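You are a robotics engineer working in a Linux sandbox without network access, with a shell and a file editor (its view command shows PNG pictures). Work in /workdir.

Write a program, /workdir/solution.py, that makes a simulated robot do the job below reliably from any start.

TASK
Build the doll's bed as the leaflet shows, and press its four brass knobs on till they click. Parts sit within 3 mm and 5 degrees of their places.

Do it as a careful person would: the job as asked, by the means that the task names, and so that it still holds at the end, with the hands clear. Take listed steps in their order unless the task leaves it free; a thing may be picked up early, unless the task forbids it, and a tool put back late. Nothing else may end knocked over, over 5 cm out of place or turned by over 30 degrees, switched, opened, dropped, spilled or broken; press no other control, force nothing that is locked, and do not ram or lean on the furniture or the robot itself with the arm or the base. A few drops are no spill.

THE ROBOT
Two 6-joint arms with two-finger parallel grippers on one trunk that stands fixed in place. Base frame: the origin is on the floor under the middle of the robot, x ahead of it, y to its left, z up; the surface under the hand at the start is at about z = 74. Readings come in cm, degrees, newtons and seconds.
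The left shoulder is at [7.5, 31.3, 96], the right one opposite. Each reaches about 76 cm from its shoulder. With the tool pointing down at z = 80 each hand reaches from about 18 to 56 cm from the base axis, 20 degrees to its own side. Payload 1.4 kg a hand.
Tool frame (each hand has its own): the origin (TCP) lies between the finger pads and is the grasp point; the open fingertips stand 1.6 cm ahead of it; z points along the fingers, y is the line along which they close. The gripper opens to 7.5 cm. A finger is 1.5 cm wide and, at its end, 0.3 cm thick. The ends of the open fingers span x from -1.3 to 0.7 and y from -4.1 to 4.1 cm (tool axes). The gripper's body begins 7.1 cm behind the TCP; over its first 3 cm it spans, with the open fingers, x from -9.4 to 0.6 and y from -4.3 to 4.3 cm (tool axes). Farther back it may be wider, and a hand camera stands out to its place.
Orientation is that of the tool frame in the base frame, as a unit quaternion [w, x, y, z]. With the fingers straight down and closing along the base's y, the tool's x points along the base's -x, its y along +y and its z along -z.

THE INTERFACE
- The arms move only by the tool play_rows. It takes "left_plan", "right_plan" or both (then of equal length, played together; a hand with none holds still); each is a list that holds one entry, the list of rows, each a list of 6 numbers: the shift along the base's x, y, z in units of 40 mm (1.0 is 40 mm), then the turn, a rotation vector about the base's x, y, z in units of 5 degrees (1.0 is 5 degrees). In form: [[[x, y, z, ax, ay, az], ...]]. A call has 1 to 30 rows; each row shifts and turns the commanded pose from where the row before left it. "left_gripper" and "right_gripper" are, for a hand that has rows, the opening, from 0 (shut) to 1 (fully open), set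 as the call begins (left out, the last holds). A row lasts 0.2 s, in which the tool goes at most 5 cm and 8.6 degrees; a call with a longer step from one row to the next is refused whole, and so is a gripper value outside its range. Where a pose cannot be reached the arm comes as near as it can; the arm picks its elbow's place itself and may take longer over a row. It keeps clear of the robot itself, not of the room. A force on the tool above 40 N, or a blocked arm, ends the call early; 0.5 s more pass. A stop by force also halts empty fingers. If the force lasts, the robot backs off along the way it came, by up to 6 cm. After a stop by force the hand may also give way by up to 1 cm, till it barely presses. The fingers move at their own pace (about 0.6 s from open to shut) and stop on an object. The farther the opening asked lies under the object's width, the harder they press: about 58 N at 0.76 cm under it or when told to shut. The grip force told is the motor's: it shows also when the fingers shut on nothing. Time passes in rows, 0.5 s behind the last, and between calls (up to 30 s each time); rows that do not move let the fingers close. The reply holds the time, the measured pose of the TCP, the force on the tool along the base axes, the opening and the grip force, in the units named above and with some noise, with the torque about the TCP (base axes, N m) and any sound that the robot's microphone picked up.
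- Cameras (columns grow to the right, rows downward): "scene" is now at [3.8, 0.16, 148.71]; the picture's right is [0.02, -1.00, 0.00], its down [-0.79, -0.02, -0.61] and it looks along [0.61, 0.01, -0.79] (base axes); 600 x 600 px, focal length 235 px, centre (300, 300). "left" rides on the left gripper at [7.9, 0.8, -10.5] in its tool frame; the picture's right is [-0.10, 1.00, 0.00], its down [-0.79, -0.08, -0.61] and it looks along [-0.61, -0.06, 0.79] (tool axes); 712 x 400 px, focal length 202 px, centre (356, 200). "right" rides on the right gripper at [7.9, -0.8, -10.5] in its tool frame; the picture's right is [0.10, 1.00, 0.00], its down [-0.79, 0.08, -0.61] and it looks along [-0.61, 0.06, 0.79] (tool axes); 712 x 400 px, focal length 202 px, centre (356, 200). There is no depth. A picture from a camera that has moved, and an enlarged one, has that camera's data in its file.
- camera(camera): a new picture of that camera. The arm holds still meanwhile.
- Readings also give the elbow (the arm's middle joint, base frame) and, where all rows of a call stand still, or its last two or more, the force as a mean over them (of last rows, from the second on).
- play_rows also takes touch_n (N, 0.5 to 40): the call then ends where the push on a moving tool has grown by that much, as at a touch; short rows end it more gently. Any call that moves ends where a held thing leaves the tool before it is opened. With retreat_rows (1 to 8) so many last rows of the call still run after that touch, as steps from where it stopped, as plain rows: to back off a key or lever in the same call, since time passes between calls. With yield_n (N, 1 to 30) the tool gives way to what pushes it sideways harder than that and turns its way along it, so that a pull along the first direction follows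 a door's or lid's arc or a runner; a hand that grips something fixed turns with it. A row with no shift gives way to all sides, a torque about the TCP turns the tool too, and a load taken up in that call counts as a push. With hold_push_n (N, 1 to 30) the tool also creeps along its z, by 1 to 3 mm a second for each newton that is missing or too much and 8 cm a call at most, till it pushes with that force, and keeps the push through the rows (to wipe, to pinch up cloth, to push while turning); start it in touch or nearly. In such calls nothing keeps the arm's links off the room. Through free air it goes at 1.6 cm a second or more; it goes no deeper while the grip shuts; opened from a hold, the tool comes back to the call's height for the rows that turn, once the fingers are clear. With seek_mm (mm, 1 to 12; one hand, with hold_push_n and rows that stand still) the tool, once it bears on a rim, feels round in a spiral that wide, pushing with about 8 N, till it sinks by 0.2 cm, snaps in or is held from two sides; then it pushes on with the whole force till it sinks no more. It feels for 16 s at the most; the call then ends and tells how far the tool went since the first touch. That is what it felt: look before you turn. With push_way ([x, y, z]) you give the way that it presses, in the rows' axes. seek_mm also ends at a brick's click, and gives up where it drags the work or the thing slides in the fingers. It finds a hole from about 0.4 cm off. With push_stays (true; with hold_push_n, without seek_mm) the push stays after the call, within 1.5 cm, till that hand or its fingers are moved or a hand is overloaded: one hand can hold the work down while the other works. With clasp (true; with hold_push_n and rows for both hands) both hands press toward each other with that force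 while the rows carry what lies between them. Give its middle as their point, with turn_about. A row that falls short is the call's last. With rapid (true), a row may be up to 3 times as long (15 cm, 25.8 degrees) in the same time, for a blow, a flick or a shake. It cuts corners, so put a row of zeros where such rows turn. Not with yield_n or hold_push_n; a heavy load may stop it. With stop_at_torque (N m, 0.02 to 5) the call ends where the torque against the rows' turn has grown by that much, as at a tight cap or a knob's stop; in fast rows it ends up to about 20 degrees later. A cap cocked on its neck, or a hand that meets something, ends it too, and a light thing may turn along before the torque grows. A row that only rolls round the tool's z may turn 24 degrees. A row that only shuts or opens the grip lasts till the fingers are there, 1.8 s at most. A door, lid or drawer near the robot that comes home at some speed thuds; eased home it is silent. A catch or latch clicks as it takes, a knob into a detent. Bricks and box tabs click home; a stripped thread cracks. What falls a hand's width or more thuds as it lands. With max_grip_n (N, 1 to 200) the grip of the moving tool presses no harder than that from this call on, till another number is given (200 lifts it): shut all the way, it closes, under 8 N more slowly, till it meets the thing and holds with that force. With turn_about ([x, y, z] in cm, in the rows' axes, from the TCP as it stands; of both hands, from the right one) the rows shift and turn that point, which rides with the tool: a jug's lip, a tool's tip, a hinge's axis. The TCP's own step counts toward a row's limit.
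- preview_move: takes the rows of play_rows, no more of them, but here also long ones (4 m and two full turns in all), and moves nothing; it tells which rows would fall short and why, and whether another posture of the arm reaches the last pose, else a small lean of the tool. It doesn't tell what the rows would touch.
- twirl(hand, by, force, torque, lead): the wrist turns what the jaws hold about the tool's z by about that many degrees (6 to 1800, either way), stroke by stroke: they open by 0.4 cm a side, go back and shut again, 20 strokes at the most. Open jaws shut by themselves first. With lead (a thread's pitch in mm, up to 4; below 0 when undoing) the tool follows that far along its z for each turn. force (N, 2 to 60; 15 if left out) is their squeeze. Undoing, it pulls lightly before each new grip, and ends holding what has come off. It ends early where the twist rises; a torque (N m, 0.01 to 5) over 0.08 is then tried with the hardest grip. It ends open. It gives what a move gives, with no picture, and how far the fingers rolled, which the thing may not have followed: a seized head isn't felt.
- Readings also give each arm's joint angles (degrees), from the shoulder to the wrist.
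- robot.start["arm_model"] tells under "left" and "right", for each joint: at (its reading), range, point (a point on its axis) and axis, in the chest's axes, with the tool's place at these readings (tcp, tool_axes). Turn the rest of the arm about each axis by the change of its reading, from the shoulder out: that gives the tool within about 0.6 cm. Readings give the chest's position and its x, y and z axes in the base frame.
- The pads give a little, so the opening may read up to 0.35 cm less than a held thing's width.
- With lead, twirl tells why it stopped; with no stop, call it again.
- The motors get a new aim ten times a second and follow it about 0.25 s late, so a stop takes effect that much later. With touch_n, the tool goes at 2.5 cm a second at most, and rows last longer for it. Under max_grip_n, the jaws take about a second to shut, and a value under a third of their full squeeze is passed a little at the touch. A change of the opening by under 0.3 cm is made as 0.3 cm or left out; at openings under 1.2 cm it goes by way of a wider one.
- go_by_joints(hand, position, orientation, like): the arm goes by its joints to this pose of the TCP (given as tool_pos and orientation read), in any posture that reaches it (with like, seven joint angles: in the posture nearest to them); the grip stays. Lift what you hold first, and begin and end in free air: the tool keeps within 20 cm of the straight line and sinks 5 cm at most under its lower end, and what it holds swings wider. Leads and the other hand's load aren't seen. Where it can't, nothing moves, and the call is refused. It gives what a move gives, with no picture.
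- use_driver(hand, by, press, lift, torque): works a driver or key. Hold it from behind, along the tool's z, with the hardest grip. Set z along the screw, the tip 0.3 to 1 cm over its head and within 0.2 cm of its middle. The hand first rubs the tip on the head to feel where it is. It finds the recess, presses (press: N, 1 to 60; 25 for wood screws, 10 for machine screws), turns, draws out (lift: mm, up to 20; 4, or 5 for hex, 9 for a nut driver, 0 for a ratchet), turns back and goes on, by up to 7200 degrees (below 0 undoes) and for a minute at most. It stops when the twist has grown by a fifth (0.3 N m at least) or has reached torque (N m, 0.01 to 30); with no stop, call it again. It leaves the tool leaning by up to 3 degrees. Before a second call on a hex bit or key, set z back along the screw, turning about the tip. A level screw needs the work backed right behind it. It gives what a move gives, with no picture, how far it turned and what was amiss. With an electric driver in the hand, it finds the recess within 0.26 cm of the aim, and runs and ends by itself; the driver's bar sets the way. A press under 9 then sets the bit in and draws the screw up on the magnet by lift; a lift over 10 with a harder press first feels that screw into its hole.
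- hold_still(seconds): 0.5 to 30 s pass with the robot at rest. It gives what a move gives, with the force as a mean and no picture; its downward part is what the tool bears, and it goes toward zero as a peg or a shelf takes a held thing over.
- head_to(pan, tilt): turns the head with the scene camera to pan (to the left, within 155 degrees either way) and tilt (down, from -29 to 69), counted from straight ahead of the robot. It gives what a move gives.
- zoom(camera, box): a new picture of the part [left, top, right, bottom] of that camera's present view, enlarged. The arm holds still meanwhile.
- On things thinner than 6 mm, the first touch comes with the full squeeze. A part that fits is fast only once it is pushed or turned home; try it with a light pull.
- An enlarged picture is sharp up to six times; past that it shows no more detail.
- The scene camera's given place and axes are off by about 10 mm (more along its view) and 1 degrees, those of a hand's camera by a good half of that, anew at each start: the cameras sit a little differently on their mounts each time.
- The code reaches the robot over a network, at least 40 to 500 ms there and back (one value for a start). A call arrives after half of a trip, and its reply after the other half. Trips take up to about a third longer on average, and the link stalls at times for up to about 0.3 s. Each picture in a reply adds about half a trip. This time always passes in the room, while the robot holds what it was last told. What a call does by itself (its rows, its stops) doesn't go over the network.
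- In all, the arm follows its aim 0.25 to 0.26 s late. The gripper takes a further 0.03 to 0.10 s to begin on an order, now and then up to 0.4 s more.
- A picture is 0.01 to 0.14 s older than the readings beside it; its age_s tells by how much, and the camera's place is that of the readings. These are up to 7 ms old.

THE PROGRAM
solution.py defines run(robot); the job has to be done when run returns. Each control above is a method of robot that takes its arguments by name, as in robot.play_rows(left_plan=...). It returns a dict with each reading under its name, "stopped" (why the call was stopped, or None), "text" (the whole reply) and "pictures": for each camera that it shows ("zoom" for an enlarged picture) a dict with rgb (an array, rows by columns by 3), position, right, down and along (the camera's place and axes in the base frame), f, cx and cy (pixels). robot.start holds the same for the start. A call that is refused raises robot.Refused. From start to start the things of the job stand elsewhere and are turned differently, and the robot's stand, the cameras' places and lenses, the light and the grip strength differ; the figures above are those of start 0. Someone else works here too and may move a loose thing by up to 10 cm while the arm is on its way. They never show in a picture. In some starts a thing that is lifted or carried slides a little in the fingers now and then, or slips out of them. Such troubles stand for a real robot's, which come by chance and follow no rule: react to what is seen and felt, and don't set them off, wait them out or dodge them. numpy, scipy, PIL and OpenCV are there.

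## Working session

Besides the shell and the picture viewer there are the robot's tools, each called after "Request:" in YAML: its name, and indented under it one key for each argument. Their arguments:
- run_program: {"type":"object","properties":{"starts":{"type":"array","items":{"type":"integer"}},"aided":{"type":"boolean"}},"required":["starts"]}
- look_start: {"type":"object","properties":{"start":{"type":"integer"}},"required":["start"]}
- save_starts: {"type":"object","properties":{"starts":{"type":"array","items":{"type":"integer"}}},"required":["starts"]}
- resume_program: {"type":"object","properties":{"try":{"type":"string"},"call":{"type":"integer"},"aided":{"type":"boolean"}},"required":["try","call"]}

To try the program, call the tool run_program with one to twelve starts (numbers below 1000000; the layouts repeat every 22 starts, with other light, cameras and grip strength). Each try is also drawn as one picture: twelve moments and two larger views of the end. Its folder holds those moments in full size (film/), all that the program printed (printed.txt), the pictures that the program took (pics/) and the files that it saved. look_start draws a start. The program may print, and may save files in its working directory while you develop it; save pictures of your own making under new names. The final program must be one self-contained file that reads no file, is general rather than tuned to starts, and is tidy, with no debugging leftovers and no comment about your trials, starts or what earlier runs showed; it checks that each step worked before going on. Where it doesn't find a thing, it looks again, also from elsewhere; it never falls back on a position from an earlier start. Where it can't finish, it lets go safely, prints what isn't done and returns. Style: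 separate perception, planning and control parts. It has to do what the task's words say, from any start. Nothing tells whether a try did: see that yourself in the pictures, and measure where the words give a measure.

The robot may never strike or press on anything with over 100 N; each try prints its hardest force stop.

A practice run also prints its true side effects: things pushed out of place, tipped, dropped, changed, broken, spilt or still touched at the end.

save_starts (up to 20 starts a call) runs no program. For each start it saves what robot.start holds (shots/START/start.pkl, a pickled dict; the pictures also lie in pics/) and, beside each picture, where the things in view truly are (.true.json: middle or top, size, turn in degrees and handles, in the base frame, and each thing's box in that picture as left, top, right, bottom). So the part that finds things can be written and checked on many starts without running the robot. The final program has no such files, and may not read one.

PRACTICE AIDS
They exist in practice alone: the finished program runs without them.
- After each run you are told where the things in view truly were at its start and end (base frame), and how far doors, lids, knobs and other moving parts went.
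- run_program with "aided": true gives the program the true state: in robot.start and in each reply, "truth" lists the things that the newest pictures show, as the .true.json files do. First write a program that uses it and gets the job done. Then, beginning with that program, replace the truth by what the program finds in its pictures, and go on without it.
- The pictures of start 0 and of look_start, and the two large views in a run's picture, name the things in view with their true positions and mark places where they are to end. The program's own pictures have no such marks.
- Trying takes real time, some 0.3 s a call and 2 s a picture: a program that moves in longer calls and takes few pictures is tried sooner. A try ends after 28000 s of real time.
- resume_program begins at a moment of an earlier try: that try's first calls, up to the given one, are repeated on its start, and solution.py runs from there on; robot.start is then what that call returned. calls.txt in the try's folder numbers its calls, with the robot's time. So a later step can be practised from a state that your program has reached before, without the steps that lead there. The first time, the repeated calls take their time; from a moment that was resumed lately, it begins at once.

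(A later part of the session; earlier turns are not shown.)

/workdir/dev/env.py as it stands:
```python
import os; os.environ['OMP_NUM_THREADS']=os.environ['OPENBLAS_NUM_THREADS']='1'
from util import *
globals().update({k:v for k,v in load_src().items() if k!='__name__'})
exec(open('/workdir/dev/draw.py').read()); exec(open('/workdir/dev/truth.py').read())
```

```bash
cd /workdir; sed -n 175,440p src/g_plan.py
```

```text
            rolls = [(0, 0)]
        else:
            rolls = [(roll - 53 * np.sign(roll), roll - 90 * np.sign(roll)), (roll, roll)]
        tries = count * (60 if part.kind == "rail" else 15)
        shares = random.random((tries, 2)) ** (1.6, 1)
        middles = board(np.c_[2 - BOARD_HALF + shares * (2 * BOARD_HALF - (9, 4)), np.zeros(tries)])
        yaws = random.uniform(0, 360, tries)
        lying = resting(part.kind, rot(EX, rolls[0][1]), 0, 0, 0)
        spread = lying(solid.balls[:, :3]) @ np.swapaxes(spin(2, yaws), 1, 2)
        borne = middles[:, None] + spread * (0.7 if part.kind in ("slat", "rail") else 1)
        inside = np.all(np.abs(board.inv(borne)[..., :2]) < BOARD_HALF - 2, (1, 2))
        gaps = np.zeros(tries)
        gaps[inside] = np.min([box_gaps((middles[:, None] + spread)[inside] + EZ * rise, obstacles) - solid.balls[:, 3]
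                               for rise in (0, self.LIFT)], (0, 2))
        spots = []
        for k in np.flatnonzero(gaps > (3.5 if len(rolls) > 1 else 1.8))[:count]:
            angles = rolls[k % len(rolls)]
            release, after = (resting(part.kind, rot(EZ, yaws[k]) @ rot(EX, angle), *middles[k]) for angle in angles)
            spots.append((release.shifted(EZ * self.FALL * (1 + (angles[0] != angles[1]))), after,
                          1.5 * ramp(gaps[k], 6, 1.8)))
        return spots

    def park(self, part, slot, rough=False, for_long=False):
        """A carry to a free place from which the part goes best to its slot, or None."""
        arms, kind = self.world.arms, part.kind
        picks = [self.picks(part, arm, self._grasps(part, rough), self.obstacles()) for arm in arms]
        bed = self.room_before(kind) if for_long else []
        spots = self._spots(part, self.obstacles(part) + bed) if any(picks) and part.family != "panel" else []
        if not spots:
            return None
        release, settled, crowding = zip(*spots)
        earlier = self.ghosts(self.slots[:self.slots.index(slot)])
        fixed = self.obstacles(*self.world.loose(), self.world.holder) + earlier
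        seated = Part(kind, slot.pose)
        puts = [self.picks(seated, arm, grasps_of(kind), fixed, HOVER[kind]) for arm in arms]

        def legs(ends, poses):
            cost = np.full((len(arms), len(poses)), np.inf)
            for k, (arm, own) in enumerate(zip(arms, ends)):
                if own:
                    before, grasps, _ = zip(*own[:14])
                    cost[k] = (self.options(arm, kind, grasps, poses, self.LIFT)[0] + before).min(1)
            return cost

        there, onward = legs(picks, release), legs(puts, settled)
        away = np.array([[norm((pose.p - arm.linkage.base)[:2]) for pose in settled] for arm in arms])
        detour = (12 + away.max(0) / 20 + 10 * ramp(away.min(0), 44, 62)
                  + [abs(nearest_roll(kind, pose)) / 15 * (kind != "knob") for pose in settled])
        hopeful, safe = (there.min(0) + ahead + crowding for ahead in (np.minimum(onward.min(0), detour), detour))
        best = None
        for k in dict.fromkeys([*np.argsort(hopeful)[:40], *np.argsort(safe)[:20]]):
            if hopeful[k] >= (best.cost - 0.7 if best else np.inf):
                continue
            a, b = there[:, k].argmin(), onward[:, k].argmin()
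            carry = self._carry(part, arms[a], picks[a][:30], release[k], self.LIFT, self.obstacles(part))
            after = Part(kind, settled[k])
            if carry and not (for_long and self.in_the_way(after)):
                again = self.picks(after, arms[b], [grasp for _, grasp, _ in puts[b]],
                                   self.obstacles(part) + earlier + [after])
                ahead = {grasp: cost - grasp.cost for cost, grasp, _ in puts[b]}
                carry.settled = settled[k]
                carry.cost += min([detour[k]] + [cost + ahead[grasp] for cost, grasp, _ in again]) + crowding[k]
                best = cheapest((best, carry))
        return best

    def put_aside(self, part, arm, origin, taken_at):
        """A carry that takes a held part to a free place on the felt, or back to where it lay.

        Where its grip allows neither, the tool goes back to where it took the part.
        """
        grasp, obstacles = Grasp(part.local.inv, arm.opening, 0), self.obstacles(part)
        aloft = 50 * (origin.p[2] > self.world.BOARD_LEVEL + 2.5)
        spots = [((taken_at @ part.local).shifted(EZ * 2 * self.FALL), origin, 99),
                 (origin.shifted(EZ * self.FALL), origin, 1.5 + aloft)]
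        spots += self._spots(part, obstacles + self.room_before(part.kind))
        cost, turn = self.options(arm, part.kind, [grasp], [spot[0] for spot in spots], self.LIFT, obstacles)
        k = np.argmin(cost[:, 0] + [spot[2] for spot in spots])
        carry = Carry(part, arm, grasp, None, spots[k][0] @ symmetries(part.kind)[turn[k, 0]][0], cost[k, 0])
        carry.settled = spots[k][1]
        return carry

    def next_carry(self, parts, slot, for_long=False):
        """The best next move toward filling a slot with one of these parts, or None."""
        best = None
        for parking, rough, extra in ((False, False, 0), (True, False, 2), (False, True, 2), (True, True, 5)):
            if best and best.cost < extra + 3 or for_long and not parking:
                continue
            carry = cheapest(self.park(part, slot, rough, for_long) if parking else self.direct(part, slot, rough)
                             for part in parts)
            if carry:
                carry.cost += 2 * parking
            best = cheapest((best, carry))
        return best

    def in_the_way(self, part):
        """Whether a loose part lies in the bed's room, or so near that it couldn't be taken later."""
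        room = self.room_before(part.kind)
        gap = gap_between(part, room)
        if part.family in ("panel", "holder") or gap > 12:
            return False
        if gap < (4 if part.family == "end" else 1.2):
            return True
        turn = self.slots.index(self.last_slot(part.kind)) - (part.kind == "rail" and self.slots[1].part is None)
        before = [Frame(slot.actual, None, SOLIDS[slot.kind]) for slot in self.slots[:turn]]
        now, then = (min([9] + [pick[0] for arm in self.world.arms for pick in
                                self.picks(part, arm, self._grasps(part, False), self.fixtures + bed)[:1]])
                     for bed in ([], before))
        return then > now + 3 or then == 9

    def choose_site(self):
        """Lays the bed along the board's near edge, where it takes the fewest moves to build."""
        board, ranked = self.world.board.pose, []
        for y in np.arange(-26, 26.1, 1.5):
            self.slots = bed_slots(board @ Pose((10.4 - BOARD_HALF[0], y, 0)))
            if max(abs(slot.pose.p[1]) for slot in self.slots[:2]) < 40:
                ranked.append((self._site_cost(), self.slots))
        ranked.sort(key=first)
        best = (np.inf, ranked[0][1])
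        for cost, self.slots in ranked:
            if cost < best[0]:
                best = min(best, (cost + self._reach_cost(), self.slots), key=first)
        self.slots = best[1]

    def _site_cost(self):
        cost = 0.0
        for thing in self.world.things:
            weight = {"rail": 8, "end": 0, "panel": 100, "holder": 100}.get(thing.family, 4)
            if weight:
                gap = gap_between(thing, self.room_before(thing.kind))
                cost += weight * ramp(gap, 3.0 if weight == 100 else 6.0, 1.2)
            if thing.family in ("end", "rail", "slat"):
                carry = self.direct(thing, self.last_slot(thing.kind), exact=False)
                cost += min(carry.cost if carry else np.inf, 6)
        return cost

    def _reach_cost(self):
        """The cost of the steps that leave no choice: the far rail, the panels and the far knobs."""
        ends, rail = self.ghosts(self.slots[:2]), Part("rail", self.slots[2].pose)
        costs = [min([60] + [pick[0] for arm in self.world.arms for pick in
                             self.picks(rail, arm, grasps_of("rail"), ends + self.fixtures, HOVER["rail"])[:1]])]
        things, self.world.parts = self.world.parts, self.world.loose("tall panel") + self.world.loose("short panel")
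        for slot in self.slots[9:11]:
            for panel in self.world.loose(slot.kind):
                carry = self.direct(panel, slot, ghosts=ends)
                costs.append(carry.cost if carry else 60)
                self.world.parts = [part for part in self.world.parts if part is not panel]
        for slot in self.slots[11:13]:
            carry = self.handle(Part("knob", slot.pose), ends)
            costs.append(1.5 * carry.cost if carry else 60)
        self.world.parts = things
        return sum(costs)

    def vantage(self, arm, pose, opening, load=None):
        """Joint angles at or near a tool pose, with room for the errors that only a look takes away."""
        offsets = np.mgrid[-3:3.1:1.5, -3:3.1:1.5, 0:4.1:2].reshape(3, -1).T
        offsets = offsets[np.argsort(np.linalg.norm(offsets, axis=1))]
        q = arm.calibration.solve(pose.p + offsets * np.array([1, 0.5])[:, None, None], pose.R + 0 * offsets[..., None])
        within = np.all(arm.linkage.room(q) > 2, 0)
        if not within.any():
            return q[0, 0]
        gaps, midway = self.clearance(arm, q[:, within], opening, self.obstacles(load), load)
        merit = np.minimum(gaps, self.TRANSIT_GAP + 0.3) - 0.15 * np.linalg.norm(offsets[within], axis=1)
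        merit -= 1.5 * ramp(q[0, within, 2], 40, 24)
        return q[0, within][np.argmax(merit - 5 * (midway < min(gaps[0], 1.0) - 0.1))]

    def _other_arm(self, arm):
        return [body for other in self.world.arms if other is not arm for body in other.bodies]

    def lookout(self, arm, slot):
        """Joint angles from which the idle arm's camera sees a joint from the side, or None."""
        focus = joint_points(slot.kind, slot.gate) + EZ * 0.3
        middle, side = focus.mean(0), np.sign(arm.linkage.base[1])
        bearing, height, away, roll, askance = (values.ravel() for values in np.meshgrid(
            side * np.arange(45, 151, 15), (15, 25, 35, 47), (30, 38, 48, 60), (-45, 0, 45), (-32, 0, 32)))
        R = spin(2, bearing + 180) @ spin(1, 90 + height) @ spin(2, roll)
        ways, R = -R[..., 2], R @ spin(0, askance) @ rot(EY, 18)
        eyes = middle + ways * away[:, None]
        q = arm.calibration.solve(eyes - R @ arm.camera.local.p, R)
        sight = unit(self.world.scene.pose.p - middle)
        merit = np.linalg.norm(cross(ways, sight), axis=1) * np.minimum(1, 42 / away) - 0.15 * self._strain(arm, q)
        merit -= 0.05 * (askance != 0)
        q, eyes, merit = (values[np.isfinite(merit)] for values in (q, eyes, merit))
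        if not len(q):
            return None
        working = self._other_arm(arm)
        screens = working + [part for part in self.world.parts
                             if part.slot and part.slot not in slot.supports]
        points, eyes = np.tile(focus, (len(q), 1)), np.repeat(eyes, len(focus), 0)
        hidden = np.any([body.solid.hides(body.pose.inv(points), body.pose.inv(eyes), 0.4) for body in screens], 0)
        merit -= 0.6 * hidden.reshape(len(q), -1).mean(1) + 0.0008 * np.abs(q - arm.q).max(1)
        lowered = [Frame(body.pose.shifted(-EZ * HOVER[slot.kind]), None, body.solid) for body in working]
        beam = Frame(Pose(middle, swing(EZ, sight)), None, self.BEAM)
        rooms = [self.clearance(arm, q, arm.opening, bodies, floor=False)
                 for bodies in (self.obstacles(), working + lowered, [beam])]
        merit -= 0.2 * ramp(rooms[1], 9, 5) + 0.3 * ramp(rooms[2], 3, -2)
        clear = (rooms[0] > 3) & (rooms[1] > 5) & (rooms[2] > -2)
        return q[clear][np.argmax(merit[clear])] if clear.any() else None

    def route(self, arm, goal, opening, load=None):
        """Joint waypoints from where the arm is to a goal, clear of everything; or None."""
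        overhung = [body for body in self.fixtures[:1] if load is not None and gap_between(load, [body]) < 0.5]
        obstacles = [body for body in self.obstacles(load) if body not in overhung] + self._other_arm(arm)
        start = arm.q
        ends = self.clearance(arm, np.array([start, goal]), opening, obstacles, load)
        tools = [arm.calibration.pose(q) for q in (start, goal)]

        def raised(q, tool):
            upward = [arm.calibration.solve(tool.p + EZ * rise, tool.R) for rise in (4, 9, 15, 22)]
            upward = [[node] for node in upward if arm.linkage.room(node) > 3]
            tipped = [nodes + [(nodes or [q])[0] - (0, angle, 0, 0, 0, 0)]
                      for nodes in [[]] + upward[:2] for angle in (12, 24, 36)]
            outward = [[q + (angle * np.sign(arm.linkage.base[1]), 0, 0, 0, 0, 0)] for angle in (15, 30)]
            return [[q] + nodes for nodes in [[]] + upward + tipped + outward]

        def shortfall(a, b):
            key = a.tobytes() + b.tobytes()
            if key not in checked:
                qs = np.linspace(a, b, int(np.abs(b - a).max() / 2) + 2)
                places = arm.calibration.chain(qs)[0][-1]
                needed = np.min([gap - 0.15 + 0.25 * np.maximum(np.linalg.norm(places - tool.p, axis=1) - 4, 0)
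                                 for gap, tool in zip(ends, tools)], 0)
                checked[key] = np.max(np.minimum(needed, self.TRANSIT_GAP)
                                      - self.clearance(arm, qs, opening, obstacles, load))
            return checked[key]

        checked, paths = {}, []
        for a, b in itertools.product(raised(start, tools[0]), raised(goal, tools[1])):
            paths += [a + b[::-1], a + [rest_joints(arm)] + b[::-1]]
        paths.sort(key=lambda path: np.sum(np.linalg.norm(np.diff(path, axis=0) * (1, 1, 1, .6, .5, .3), axis=1) + 5))
        for allowed in (0.0, 0.7):
            for path in paths:
                legs = sorted(zip(path, path[1:]), key=lambda leg: np.abs(leg[1] - leg[0]).max())
                if all(shortfall(a, b) <= allowed for a, b in legs):
                    return path[1:]
        return wander(start, goal, lambda a, b: arm.linkage.room(b) > 0.5 and shortfall(a, b) <= 0.3)


def wander(start, goal, passable):
    """Waypoints from a start to a goal, found by growing a tree of free legs from each; or None."""
    random, trees = np.random.default_rng(0), ([[start]], [[goal]])
    for count in range(500):
        own, other = trees[count % 2], trees[1 - count % 2]
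        aim = random.normal(start + random.random() * (goal - start), 25)
        branch = min(own, key=lambda path: norm(path[-1] - aim))
        node = branch[-1] + unit(aim - branch[-1]) * random.uniform(5, 25)
        if passable(branch[-1], node):
            own.append(branch + [node])
            facing = min(other, key=lambda path: norm(path[-1] - node))
            if passable(node, facing[-1]):
                path, route = (own[-1] + facing[::-1])[::-1 if count % 2 else 1], []
                while len(path) > 1:
                    path = path[max([1] + [k for k in range(2, len(path)) if passable(path[0], path[k])]):]
                    route.append(path[0])
                return route
    return None


def rest_joints(arm):
    """Drawn back and up, so that the scene camera sees the whole board."""
    return np.array([5 * np.sign(arm.linkage.base[1]), -35, 85, 75, 0, 0.0])
```

```bash
cd /workdir; sed -n 95,295p src/d_find.py
```

```text
    return level.turned(swing(EZ, unit(EZ - (*slope, 0))), middle).shifted(EZ * rise)


def looseness(kind, pose, tilting=False):
    """How a resting part may differ from a rough guess."""
    if kind == "knob":
        tilt = 12 if tilting or pose.tilt > 120 else 3
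        return freedom((0.4, 0.4, 0.3 * tilting), (tilt, tilt, 15))
    turn = np.radians(45 / SOLIDS[kind].radius)
    along = np.diag([1.1, 0.5, 0.4 * tilting, 0.05 * tilting, 0.6 * turn * tilting, turn])
    return np.kron(np.eye(2), rot(EZ, pose.yaw)) @ along[:, along.any(0)]


class Finder:
    """Finds parts in one view: by colour and contrast first, then by fitting their edges."""

    NEUTRAL = 0.4
    SURE = 0.66

    def __init__(self, view, board, known, felt):
        self.view, self.board, self.known = view, board, list(known)
        self.colour = view.blurred(1.5)
        self.hidden = view.cover(self.known)
        red, green, blue = np.moveaxis(self.colour - felt.astype(np.float32), 2, 0)
        warm, yellow = red - green, green - blue
        self.materials = {"wood": ramp(warm, 0.16, 0.28) * ramp(warm, 0.85, 0.7),
                          "paint": ramp(green, 0.1, 0.35) * ramp(warm, 0.36, 0.27),
                          "heart": cv2.dilate(ramp(warm, 0.6, 0.8), np.ones((7, 7))),
                          "brass": ramp(yellow - 0.6 * warm, 0.08, 0.28) * ramp(warm, 0.1, 0.2)}

    def _at(self, image, points):
        pixels, depth = self.view.project(points)
        u, v = (np.clip(pixels[..., a] + 0.5, 0, self.view.size[a] - 1).astype(int) for a in (0, 1))
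        inside = (depth > 1) & (u > 0) & (v > 0) & (u < self.view.size[0] - 1) & (v < self.view.size[1] - 1)
        return image[v, u], inside & (self.hidden[v, u] == 0)

    def _rest(self, kind, R, x, y):
        in_holder = family(kind) == "panel" and R[2, 2] > 0.7
        return resting(kind, R, x, y, floor_at(self.board, x, y) + HOLDER_FLOOR * in_holder)

    @staticmethod
    def _probes(kind):
        """Points in a part, each with its material, and the line and girth that it has there."""
        if kind == "knob":
            return [(np.zeros(3), "brass", axis, np.full(3, 0.75))
                    for axis in (EX, EY, unit(EX + EY), unit(EX - EY))]
        if family(kind) == "panel":
            shoulder, _, tip = PANELS[kind]
            return [(EZ * (tip + 1.7), "heart", None, None)] + [
                (np.array([x, 0, z]), "paint", None, None)
                for x in (-6.5, 6.5, -3, 3) for z in (shoulder - 0.6, shoulder - 2)]
        probes = []
        for low, high in SOLIDS[kind].bulk:
            half, axis = (high - low) / 2, np.eye(3)[np.argmax(high - low)]
            for share in (0, -0.85, 0.85, -0.45, 0.45) if half.max() > 3 else ():
                probes.append(((low + high) / 2 + share * half * axis, "paint" if kind == "slat" else "wood",
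                               axis, half * (1 - axis)))
        return sorted(probes, key=lambda probe: abs(probe[0][0]))

    def proposals(self, kind, roll, places):
        """Poses of a part that lies in this way over one of the places, the likeliest first."""
        solid, probes = SOLIDS[kind], self._probes(kind)
        period = 360 if family(kind) in ("end", "panel") and roll else 180
        yaws = np.linspace(0, period, 1 if kind == "knob" else int(solid.high[0] * period / 32), endpoint=False)
        R = spin(2, yaws) @ rot(EX, roll)
        lying = self._rest(kind, rot(EX, roll), *self.board.pose.p[:2])
        height = lying(solid.centre)[2] - self.board.pose.p[2]
        middles = np.c_[places, floor_at(self.board, *places.T) + height]
        if roll == 0 or period == 180:
            like, shown = self._at(self.materials[probes[0][1]], middles + R[0] @ (probes[0][0] - solid.centre))
            middles = middles[(like > 0.3) | ~shown & self.view.shows(middles)]
        spot, turn = np.mgrid[:len(middles), :len(yaws)].reshape(2, -1)
        score = np.zeros(len(spot))
        for k, (point, material, axis, girth) in enumerate(probes):
            inner = middles[spot] + (R @ (point - solid.centre))[turn]
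            like, shown = self._at(self.materials[material], inner)
            if axis is not None:
                across = unit(cross((R @ axis)[turn], inner - self.view.camera.pose.p))
                reach = np.abs(np.einsum("na,nab->nb", across, R[turn])) @ girth + 0.7
                colour, stands_out = self._at(self.colour, inner)[0], 0
                for side in (-1, 1):
                    beside, free = self._at(self.colour, inner + side * across * reach[:, None])
                    contrast = ramp(np.linalg.norm(beside - colour, axis=1), 0.08, 0.4)
                    stands_out = stands_out + np.where(free, contrast, 0.7) / 2
                like = like * stands_out ** 2
            score += np.where(shown, like, self.NEUTRAL)
            keep = score > 0.07 + 0.38 * k
            spot, turn, score = spot[keep], turn[keep], score[keep]
        if kind in ("slat", "rail"):
            for beyond in (-1.2, -2.4, 1.2, 2.4):
                ends = middles[spot] + R[turn, :, 0] * (np.sign(beyond) * solid.high[0] + beyond)
                like, shown = self._at(self.materials[probes[0][1]], ends)
                score -= np.where(shown, like, self.NEUTRAL) * 0.25
        while len(score):
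            best = np.argmax(score)
            yield self._rest(kind, R[turn[best]], *middles[spot[best], :2])
            near = np.linalg.norm(middles[spot] - middles[spot[best]], axis=1) < 2.0
            keep = ~(near & (np.abs(wrap(yaws[turn] - yaws[turn[best]], period)) < 15))
            spot, turn, score = spot[keep], turn[keep], score[keep]

    def overlap(self, pose):
        """How well a knob's outline covers the brass about it."""
        pieces = [self.view.project(pose(piece))[0] for piece in SOLIDS["knob"].pieces]
        reach = 2.1 * self.view.f / self.view.project(pose.p)[1]
        corner, scale = self.view.project(pose.p)[0] - reach, 24 / reach
        warp = np.c_[scale * np.eye(2), -scale * corner]
        brass, hidden = (cv2.warpAffine(image, warp, (48, 48)) for image in (self.materials["brass"], self.hidden))
        brass = ndimage.binary_fill_holes(cv2.morphologyEx(brass, cv2.MORPH_CLOSE, np.ones((5, 5))) > 0.4)
        drawn = np.zeros((48, 48), np.uint8)
        for pixels in pieces:
            cv2.fillConvexPoly(drawn, cv2.convexHull(((pixels - corner) * scale * 16).astype(np.int32)), 1, shift=4)
        drawn, seen = drawn > 0, hidden == 0
        return np.sum(drawn & brass & seen) / (np.sum((drawn | brass) & seen) + 10)

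    def weigh(self, kind, pose, search=True):
        """Fits a part from a rough guess; returns its merit and its pose."""
        body, tilting = Frame(pose, None, SOLIDS[kind]), on_edge(kind, pose, self.board)
        fit = Fit([self.view], [body], {body: looseness(kind, pose, tilting)}, self.known, 4 if kind == "knob" else 8)
        if search:
            fit.search(tries=700, most=120)
        fit.refine((5, 3) if search else (6, 3))
        merit, pose = fit.quality() - 0.004 * fit.x @ fit.x, body.pose
        if kind == "knob":
            return 0.35 * merit + 0.65 * self.overlap(pose), pose
        if tilting and merit > 0.5:
            body.local = bedded(kind, pose, self.board)
            fit = Fit([self.view], [body], {body: looseness(kind, pose)}, self.known, 8).refine((8, 5, 3))
            pose = body.pose if fit.quality() > merit - 0.12 else pose
        return merit, pose

    def identify(self, kind, pose):
        """Tries each way in which the part could lie at about this pose; returns the best."""
        x, y, _ = middle = pose(SOLIDS[kind].centre)
        if kind in ("slat", "rail"):
            guesses = [self._rest(kind, rot(EZ, pose.yaw) @ rot(EX, roll), x, y) for roll in ROLLS[kind]]
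            best = max((self.weigh(kind, guess) for guess in guesses), key=first)
            slid = [self.weigh(kind, best[1] @ Pose(EX * along), False) for along in (-1.5, -1, -0.5, 0.5, 1, 1.5)]
            return max([best] + slid, key=first)
        if kind != "knob":
            return self.weigh(kind, pose)
        middle = self._brass_middle(middle)
        guesses, floor = [], self._floor_under_knob(middle)
        for roll, step in zip(ROLLS[kind], (20, 360, 120)):
            for yaw in range(0, 360, step):
                guess = resting(kind, rot(EZ, yaw) @ rot(EX, roll), x, y, floor)
                spot = self.view.on_level(middle, guess(KNOB_BULK)[2])
                guesses.append(guess.shifted(spot - guess(KNOB_BULK)))
        guesses.sort(key=lambda guess: -self.overlap(guess))
        return max((self.weigh(kind, guess, False) for guess in guesses[:8]), key=first)

    def _brass_middle(self, point):
        """The pixel in the middle of the patch of brass near a point."""
        pixel, depth = self.view.project(point)
        disc = np.mgrid[-10:11, -10:11].reshape(2, -1).T / 10
        disc = disc[np.sum(disc ** 2, 1) <= 1] * 2.0 * self.view.f / depth
        for _ in range(3):
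            brass = cv2.remap(self.materials["brass"], (pixel + disc)[None].astype(np.float32), None,
                              cv2.INTER_LINEAR)[0]
            pixel = pixel + brass @ disc / (brass.sum() + 1)
        return pixel

    def _floor_under_knob(self, pixel):
        """The level on which a knob that shows at a pixel can lie: the felt, or the table clear of the board."""
        levels = self.board.pose.p[2] - np.array([0, BOARD_THICK])
        spots = self.board.pose.inv([self.view.on_level(pixel, level + 1.1) for level in levels])
        return levels[int(np.sum(np.max(np.abs(spots[:, :2]) - BOARD_HALF, 1)) > 1)]

    def collides(self, kind, pose):
        """Whether a part at this pose would share its room with a known one."""
        balls = SOLIDS[kind].balls
        return any(np.mean(box_gaps(pose(balls[:, :3]), [other]) < 0.3 * balls[:, 3]) > 0.2
                   for other in self.known if isinstance(other, Part))

    def find(self, kind, count, places, rolls=None, patience=6):
        """Up to `count` parts of a kind over the places; they join the known bodies."""
        found = []
        for roll in rolls or ROLLS[family(kind)][:1]:
            misses = 0
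            for pose in self.proposals(kind, roll, places):
                if len(found) == count or misses > patience:
                    break
                if self.collides(kind, pose):
                    continue
                merit, pose = self.identify(kind, pose) if kind == "knob" else self.weigh(kind, pose)
                if merit > 0.35 and kind in ("slat", "rail"):
                    merit, pose = max((merit, pose), self.identify(kind, pose), key=first)
                if merit > self.SURE and not self.collides(kind, pose):
                    found.append(Part(kind, pose))
                    self.known.append(found[-1])
                    self.hidden |= self.view.cover(found[-1:])
                else:
                    misses += 1
        return found


def felt_colour(view, board):
    """The felt's log colour in a view, by which the other colours are judged."""
    spots = board.pose(np.mgrid[-16:17:2, -42:43:2, 0:1].reshape(3, -1).T)
    u, v = view.project(spots[view.shows(spots)])[0].astype(int).T
    colours = view.blurred(1.5)[v, u]
    return np.median(colours[np.argsort(colours[:, 0] - colours[:, 1])[:len(colours) // 2 + 1]], 0)
```

```bash
cd /workdir; cat dev/rp.py; ls runs/025_start58/pics | head -30; grep -c "t180\.\|t179\.\|t178\." runs/0[12]*/log.txt | grep -v ":0"; grep -h "inspect True slat" runs/0[12]*/log.txt | awk '{print $8}' | sed 's/t//; s/)//' | awk '{printf "%d\n", $1/10+0.5}' | sort -n | uniq -c
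```

```text
import sys; sys.path.insert(0,'/workdir/dev')
from env import *
exec(open('/workdir/dev/state.py').read())
class Run:
    def __init__(s,name):
        s.d='/workdir/runs/'+name; s.st=pickle.load(open(s.d+'/start.pkl','rb')); s.R=records(s.d); s.job=Job(FakeRobot(s.st)); s.W=s.job.world
        s.files=[f for f in sorted(glob.glob(s.d+'/pics/*.png'),key=lambda f:int(os.path.basename(f).split('_')[0])) if not os.path.basename(f).startswith('000')]
        s.cams={'scene':s.W.scene,**{a.side:a.camera for a in s.W.arms}}; s.fits={r['k']:r for r in s.R if r['t']=='fit'}
    def view(s,cam,i,meta=None): return View({**load_pic(s.files[i]),**(meta or {})},s.cams[cam])
    def at(s,k,when='before'):
        r=s.fits[k]; restore(s.job,r[when]); W=s.W; arm={a.side:a for a in W.arms}.get(r['arm'])
        return [s.view(*v) for v in r['views'] if v[1] is not None],arm,{(W.bed if t=='bed' else W.parts[t]):b for t,b in r['suspects'].items() if t is not None and when=='before'}
    def draw(s,V,scale=1): return [overlay(v,s.W.things+[s.W.board],s.W.screens,4,scale) for v in V]
if __name__=='__main__':
    r=Run(sys.argv[1]); ims=[]
    for k in sys.argv[2:]:
        k,*sel=k.split(':'); V,a,S=r.at(int(k.rstrip('b')),'before' if k[-1]=='b' else 'after'); ims+=r.draw([V[int(i)] for i in sel] if sel else V)
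    sheet(ims,2 if len(ims)!=3 else 3,'/tmp/l.png')
000_left.json
000_left.png
000_right.json
000_right.png
000_scene.json
000_scene.png
006_scene.json
006_scene.png
007_zoom.json
007_zoom.png
008_zoom.json
008_zoom.png
009_zoom.json
009_zoom.png
012_left.json
012_left.png
014_left.json
014_left.png
018_right.json
018_right.png
021_right.json
021_right.png
025_left.json
025_left.png
030_right.json
030_right.png
031_zoom.json
031_zoom.png
041_right.json
041_right.png
runs/012_start8/log.txt:1
runs/013_start0/log.txt:2
runs/013_start2/log.txt:2
runs/013_start3/log.txt:2
runs/013_start4/log.txt:9
runs/013_start7/log.txt:8
runs/013_start8/log.txt:1
runs/025_start58/log.txt:2
    216 0
      8 1
      4 2
     14 9
      1 18
```

```bash
cd /workdir; awk '$1>=395 && $1<=455' runs/025_start63/log.txt | grep -v " mv " | cut -c1-330
```

```text
 396  591.3     FIT#62 v4 q0.80 | bed 0.04,0.1 | rail 0.13,0.3 q0.65/403 (40.41,-1.95,82.55 y-89.7 t1.4) | tool 0.02,0.1 | tool 0.01,0.0 | T(46.14,11.67,74.90 y0.1 t0.0) S[ 0.06 -0.08] -0.2  0.7s
 396  591.3    study off [ 0.06  0.05  0.34  0.06 -0.    0.5 ] T[41.1, 1.4, 84.1] y-89.0 t1 d[0.66 3.36 0.05] T[46.9, -14.8, 81.5] y-90.0 t0 d[ 0.67  0.61 -0.03] T[46.8, 12.1, 83.5] y-89.0 t0 d[ 0.66  0.43 -0.03]
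 396  591.3    steer [ 0.1  0.1  0.4 -0.  -0.2 -0.   1.   1.4 -0.6]
 400  599.4    steered 4 [ 0.3  0.4  0.6  0.  -0.4  0.   0.5  0.5  0.9]
 404  599.4     FIT#63 v4 q0.80 | bed 0.03,0.0 | rail 0.02,0.3 q0.65/408 (40.43,-1.96,82.43 y-89.9 t1.5) | tool 0.04,0.1 | tool 0.01,0.0 | T(46.14,11.65,74.90 y0.1 t0.0) S[ 0.04 -0.06] -0.3  0.6s
 404  599.4    study off [0.07 0.02 0.36 0.07 0.06 0.24] T[41.1, 1.4, 83.9] y-90.0 t2 d[ 0.64  3.35 -0.03] T[46.9, -14.8, 81.5] y-90.0 t0 d[ 0.67  0.61 -0.03] T[46.8, 12.1, 83.5] y-89.0 t0 d[ 0.66  0.45 -0.03]
 405  603.4     dip -0.45
 408  603.4      FIT#64 v3 q0.79 | bed 0.04,0.0 | rail 0.12,1.5 q0.61/256 (40.12,-1.62,81.20 y-90.2 t3.8) | tool 0.07,0.1 | tool 0.02,0.1 | T(46.13,11.63,74.90 y0.0 t0.0) S[ 0.11 -0.05] -0.2  0.5s
 408  603.4     study off [-0.29 -0.37 -1.16 -0.28 -0.15 -0.7 ] T[41.0, 1.6, 82.7] y-90.0 t3 d[0.78 3.25 0.  ] T[46.9, -14.8, 81.5] y-90.0 t0 d[ 0.67  0.63 -0.03] T[46.7, 12.2, 83.5] y-89.0 t0 d[ 0.57  0.57 -0.03]
 408  603.4    ENTER True
 408  603.4    room 4.00 1.40
 409  606.5    grip 4.00 -> 3.95
 414  608.8     FIT#65 v4 q0.75 | bed 0.01,0.0 | rail 1.08,3.2 q0.54/750 (40.34,-1.92,78.25 y-90.1 t3.1) | short end 0.02,0.2 q0.79/1063 (46.23,-15.42,74.90 y-0.1 t0.0) | tall end 0.05,0.3 q0.73/222 (46.11,11.58,74.90 y0.3 t0.0) | tool 0.07,0.3 | tool 0.02,0.0 | T(46.11,11.58,74.90 y0.3 t0.0) S[-0.01  0.  ] -0.3  0.7s
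 414  608.8    CONFIRM True near rail (40.35,-2.01,79.23 y90.2 t0.4) slot (40.37,-1.93,79.33 y90.3 t0.0) T[40.9, 1.5, 80.0] y-90.0 t14 d[ 0.55  3.52 -0.73] [-0.1   0.02 -0.15 -0.06  0.01 -0.05] T[46.9, -14.8, 81.5] y-90.0 t0 d[ 0.67  0.62 -0.03] T[46.7, 12.2, 83.5] y-89.0 t0 d[ 0.59  0.62 -0.03]
 414  608.8  ---- fill slat 5
 414  608.8   MOVE slat (44.10,40.06,74.90 y89.4 t0.0) -> slat 5 (46.13,7.64,81.15 y0.6 t0.0) left cost 0.9 rough False lean 15
 418  628.1    anchor l [ 0.02  0.   -0.   -0.    0.02  0.01]
 419  628.1     FIT#66 v1 q0.75 | tool 0.43,1.7  0.1s
 419  628.1    inspect True slat (44.21,40.33,74.90 y89.8 t0.0) moved 0.29,0 T[44.7, 41.0, 75.6] y-90.0 t0 d[ 0.49  0.67 -0.05]
 419  628.1    room 3.60 0.66
 420  630.5    steer [0.4 1.1 1.1 0.2 0.3 0.  0.4 1.1 1.2]
 421  631.9    steered 1 [0.2 0.8 1.1 0.1 0.2 0.  0.2 0.8 1.2]
 422  634.0    steer [-0.1 -0.1  0.2 -0.1 -0.   0.  -0.1 -0.1  0.2]
 423  635.8    steer [-0.3 -0.9  1.1 -0.1 -0.4  0.  -0.2 -0.9  1.2]
 425  638.7    steered 2 [-0.9 -0.6 -0.3 -0.3 -0.2 -0.  -0.5 -0.6 -0.3]
 426  639.9    grip 0.00 -> 1.92
 428  642.1     FIT#67 v1 q0.79 | slat 0.12,0.8 q0.88/45 (44.27,40.37,80.07 y90.7 t0.8) | tool 0.03,0.2  0.1s
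 428  642.1    GRIP slat 0.12
 429  648.9    lookout [  8.44   6.97 122.77  20.63 -51.62 -51.38]
 431  653.6    FIT#68 v1 q0.70 | tool 0.22,0.3 POOR ['rail(40.38,-1.80,79.33 y90.4 t0.0)q0.38/76'] 0.1s
 435  653.6     FIT#69 v4 q0.74 | bed 0.17,0.2 | slat 0.04,0.7 q0.90/227 (45.99,6.05,86.63 y0.3 t1.5) | tool 0.17,0.7 | tool 0.05,0.3 | T(46.18,11.59,74.90 y0.3 t0.0) S[-0.11 -0.1 ] -0.1 POOR ['rail(40.35,-1.93,79.20 y90.1 t0.3)q0.31/884'] 0.7s
 439  653.6     FIT#70 v4 q0.73 | bed 0.06,0.0 | slat 0.01,0.1 q0.89/228 (45.99,6.05,86.61 y0.4 t1.7) | tool 0.02,0.1 | tool 0.03,0.0 | T(46.18,11.57,74.90 y0.4 t0.0) S[-0.13 -0.09] -0.1 POOR ['rail(40.32,-2.08,79.14 y90.0 t0.2)q0.30/902'] 0.7s
 439  653.6     SETBACK the slat or its joint isn't where it should show
 444  660.7    FIT#71 v4 q0.74 | bed 0.05,0.1 | slat 0.02,0.1 q0.91/219 (46.41,5.79,87.58 y0.6 t1.1) | tool 0.01,0.1 | tool 0.01,0.0 | T(46.19,11.54,74.90 y0.3 t0.0) S[-0.12 -0.07] -0.1 POOR ['rail(40.34,-2.07,79.23 y89.8 t0.4)q0.32/862'] 0.7s
 445  664.9    room 4.77 1.40
 446  666.0    grip 4.77 -> 4.81
 447  668.2    SETBACK the slat stuck in its joint
 447  668.2 ---- take_stock
 449  677.4  SURVEY
 453  677.4   FIT#72 v1 q0.81 | bed 0.03,0.3 | T(46.18,11.49,74.90 y0.3 t0.0) S[-0.1 -0. ] -0.3 POOR ['knob(37.14,32.23,76.00 y-67.5 t90.0)q0.33/106', 'rail(40.41,-1.90,79.35 y89.2 t0.3)q0.30/253', 'slat(46.15,5.83,86.88 y0.7 t1.5)q0.35/82'] 0.2s
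 453  677.4   FORGET knob (37.14,32.23,76.00 y-67.5 t90.0)
 453  677.4   FORGET slat (46.15,5.83,86.88 y0.7 t1.5)
 453  677.4   found ['slat(51.49,5.63,74.90 y2.6 t0.0)', 'knob(38.58,32.02,76.00 y164.8 t85.2)']
 453  677.4  ---- fill slat 5
 453  677.4   MOVE slat (48.24,46.87,74.90 y90.8 t0.0) -> slat 5 (46.27,7.65,81.21 y-0.4 t0.0) left cost 1.0 rough False lean 30
 455  684.9     FIT#73 v1 q0.92 | tool 0.61,1.4  0.0s
```

```bash
cd /workdir; awk '$1>=232 && $1<=300' runs/025_start63/log.txt | grep -v " mv " | cut -c1-250; python dev/rp.py 025_start63 63
```

```text
 232  395.4   FIT#39 v3 q0.82 | bed 0.04,0.0 | short end 0.08,0.2 q0.81/563 (46.19,-15.47,74.90 y-0.1 t0.0) | tool 0.09,0.1 | T(46.15,11.55,74.90 y0.3 t0.0)  0.5s
 232  395.4  CONFIRM True short end (46.19,-15.47,74.90 y-0.1 t0.0) slot (46.29,-15.45,74.90 y0.3 t0.0) T[46.9, -14.8, 81.5] y-90.0 t0 d[ 0.71  0.67 -0.03]
 232  395.4  ---- fill near rail
 232  395.4   MOVE rail (69.06,29.11,74.90 y173.3 t0.0) -> park (47.44,22.36,75.10 y3.1 t0.0) left cost 5.2 rough False lean 30
 234  402.6    anchor r [-0.4  -0.02  0.    0.   -0.2  -0.01]
 236  408.6     FIT#40 v1 q0.88 | tool 0.26,0.6  0.1s
 237  408.6    inspect True rail (69.17,29.44,74.99 y173.5 t0.6) moved 0.36,1 T[69.8, 30.2, 76.4] y-6.0 t0 d[ 0.63  0.77 -0.09]
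 237  408.6    room 4.00 1.40
 238  412.3    steer [ 0.2  0.   1.2 -0.   0.   0.   0.1  0.   1.1]
 241  416.5    steered 3 [ 0.2  0.1  0.8 -0.   0.2  0.  -0.   0.1  0.6]
 242  417.7    grip 0.00 -> 1.14
 244  419.9     FIT#41 v1 q0.88 | rail 0.17,0.6 q0.83/116 (68.89,29.47,79.49 y-6.8 t1.0) | tool 0.09,0.2  0.1s
 244  419.9    GRIP rail 0.17
 246  424.6    anchor l [-0.03 -0.01  0.01  0.06  0.02  0.02]
 247  424.6    FIT#42 v1 q0.76 | rail 0.09,0.4 q0.78/115 (47.42,22.08,79.85 y2.8 t1.1) | tool 0.26,0.3 POOR ['knob(37.05,32.75,76.00 y-164.1 t90.0)q0.37/117'] 0.2s
 248  427.5    steer [-0.8 -0.2  0.4 -0.2 -0.1  0.  -0.8 -0.2  0.4]
 248  427.5    room 3.99 1.40
 249  428.7    grip 3.99 -> 3.95
 250  430.9  ---- fill near rail
 250  430.9   MOVE rail (47.44,22.36,74.90 y-176.9 t0.0) -> near rail (40.51,-2.24,79.33 y-89.6 t0.0) left cost 1.7 rough False lean 0
 252  433.9     FIT#43 v1 q0.84 | tool 0.03,0.1  0.1s
 253  433.9    inspect True rail (49.14,22.69,74.88 y-177.0 t0.5) moved 1.73,1 T[47.5, 23.2, 76.4] y3.0 t0 d[-1.65  0.53  0.02]
 253  433.9    room 4.00 1.40
 254  437.8    steer [ 1.1 -0.3  0.7  0.3 -0.1  0.   1.1 -0.3  0.6]
 255  439.2    steered 1 [ 0.7 -0.3  0.8  0.2 -0.2  0.   0.7 -0.3  0.8]
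 256  440.6    grip 0.00 -> 1.17
 258  442.8     FIT#44 v1 q0.84 | rail 0.33,1.7 q0.75/104 (49.60,22.79,79.47 y3.1 t1.5) | tool 0.09,0.1  0.1s
 258  442.8    GRIP rail 0.33
 260  451.3    lookout [-11.89   1.08 126.88  49.38 -58.6  -84.21]
 262  456.6    FIT#45 v1 q0.72 | tool 0.16,0.9  0.1s
 266  456.6     FIT#46 v4 q0.78 | bed 0.10,0.0 | rail 0.22,0.8 q0.62/476 (41.87,-0.34,84.35 y-89.7 t2.1) | tool 0.33,1.2 | tool 0.15,0.2 | T(46.09,11.74,74.90 y0.1 t0.0) S[ 0.1 -0. ] -0.3  0.6s
 266  456.6    study off [-1.4   1.5   1.73 -1.38  1.53  2.7 ] T[42.4, 2.4, 86.1] y-89.0 t2 d[0.53 2.8  0.25] T[46.9, -14.8, 81.5] y-90.0 t0 d[ 0.65  0.46 -0.03] T[46.7, 12.2, 83.5] y-89.0 t0 d[ 0.61  0.46 -0.03]
 271  461.4     FIT#47 v4 q0.79 | bed 0.06,0.1 | rail 0.17,0.6 q0.60/413 (40.40,-2.07,83.46 y-89.6 t0.6) | tool 0.11,0.3 | tool 0.06,0.1 | T(46.10,11.74,74.90 y-0.0 t0.0) S[ 0.16 -0.06] -0.2  0.6s
 271  461.4    study off [0.28 0.06 1.3  0.28 0.   1.37] T[41.0, 0.7, 85.0] y-90.0 t0 d[0.61 2.78 0.04] T[46.9, -14.8, 81.5] y-90.0 t0 d[ 0.65  0.52 -0.03] T[46.7, 12.2, 83.5] y-89.0 t0 d[ 0.6   0.46 -0.03]
 271  461.4    steer [-0.6  1.6 -1.2 -0.   1.4 -0.   1.1  3.6 -1.6]
 275  469.5    steered 4 [-2.5 -0.8 -0.2 -0.  -1.  -0.  -1.4 -0.7  0. ]
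 275  469.5    steer [-2.5 -0.8 -4.3 -0.  -1.  -0.1 -1.4 -0.7 -4.1]
 279  475.2    steered 4 [ 0.1 -0.2  0.9  0.  -0.9  0.   0.3  0.2  1.1]
 283  475.2     FIT#48 v4 q0.77 | bed 0.03,0.0 | rail 0.20,0.3 q0.62/331 (40.49,-2.01,82.38 y-89.7 t2.0) | tool 0.08,0.2 | tool 0.03,0.1 | T(46.11,11.73,74.90 y-0.1 t0.0) S[ 0.18 -0.06] -0.1  0.6s
 283  475.2    study off [0.2  0.11 0.3  0.2  0.12 0.2 ] T[41.2, 1.0, 83.9] y-90.0 t2 d[0.65 3.   0.02] T[46.9, -14.8, 81.5] y-90.0 t0 d[ 0.65  0.53 -0.03] T[46.7, 12.2, 83.5] y-89.0 t0 d[ 0.59  0.47 -0.03]
 283  475.2    steer [-1.6 -0.6  0.6 -0.  -1.2  0.  -1.6 -0.6  1.2]
 287  483.2    steered 4 [0.2 1.4 4.  0.  0.  0.1 1.1 1.  1.8]
 291  483.2     FIT#49 v4 q0.80 | bed 0.07,0.0 | rail 0.33,0.3 q0.65/388 (40.31,-1.96,82.13 y-89.8 t2.4) | tool 0.13,0.2 | tool 0.08,0.0 | T(46.10,11.67,74.90 y0.0 t0.0) S[ 0.13 -0.07] -0.2  0.7s
 291  483.2    study off [ 0.08 -0.08 -0.12  0.08 -0.02  0.12] T[41.1, 1.3, 83.6] y-90.0 t3 d[ 0.73  3.27 -0.03] T[46.9, -14.8, 81.5] y-90.0 t0 d[ 0.67  0.6  -0.03] T[46.7, 12.2, 83.5] y-89.0 t0 d[ 0.6   0.53 -0.03]
 291  483.2    steer [-1.2  0.6  3.1 -0.  -0.5  0.  -0.5  0.6  1.6]
 299  496.8    steered 8 [-4.1 -2.7 -3.2 -0.  -2.5 -0.  -4.1 -2.3 -1.3]
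```

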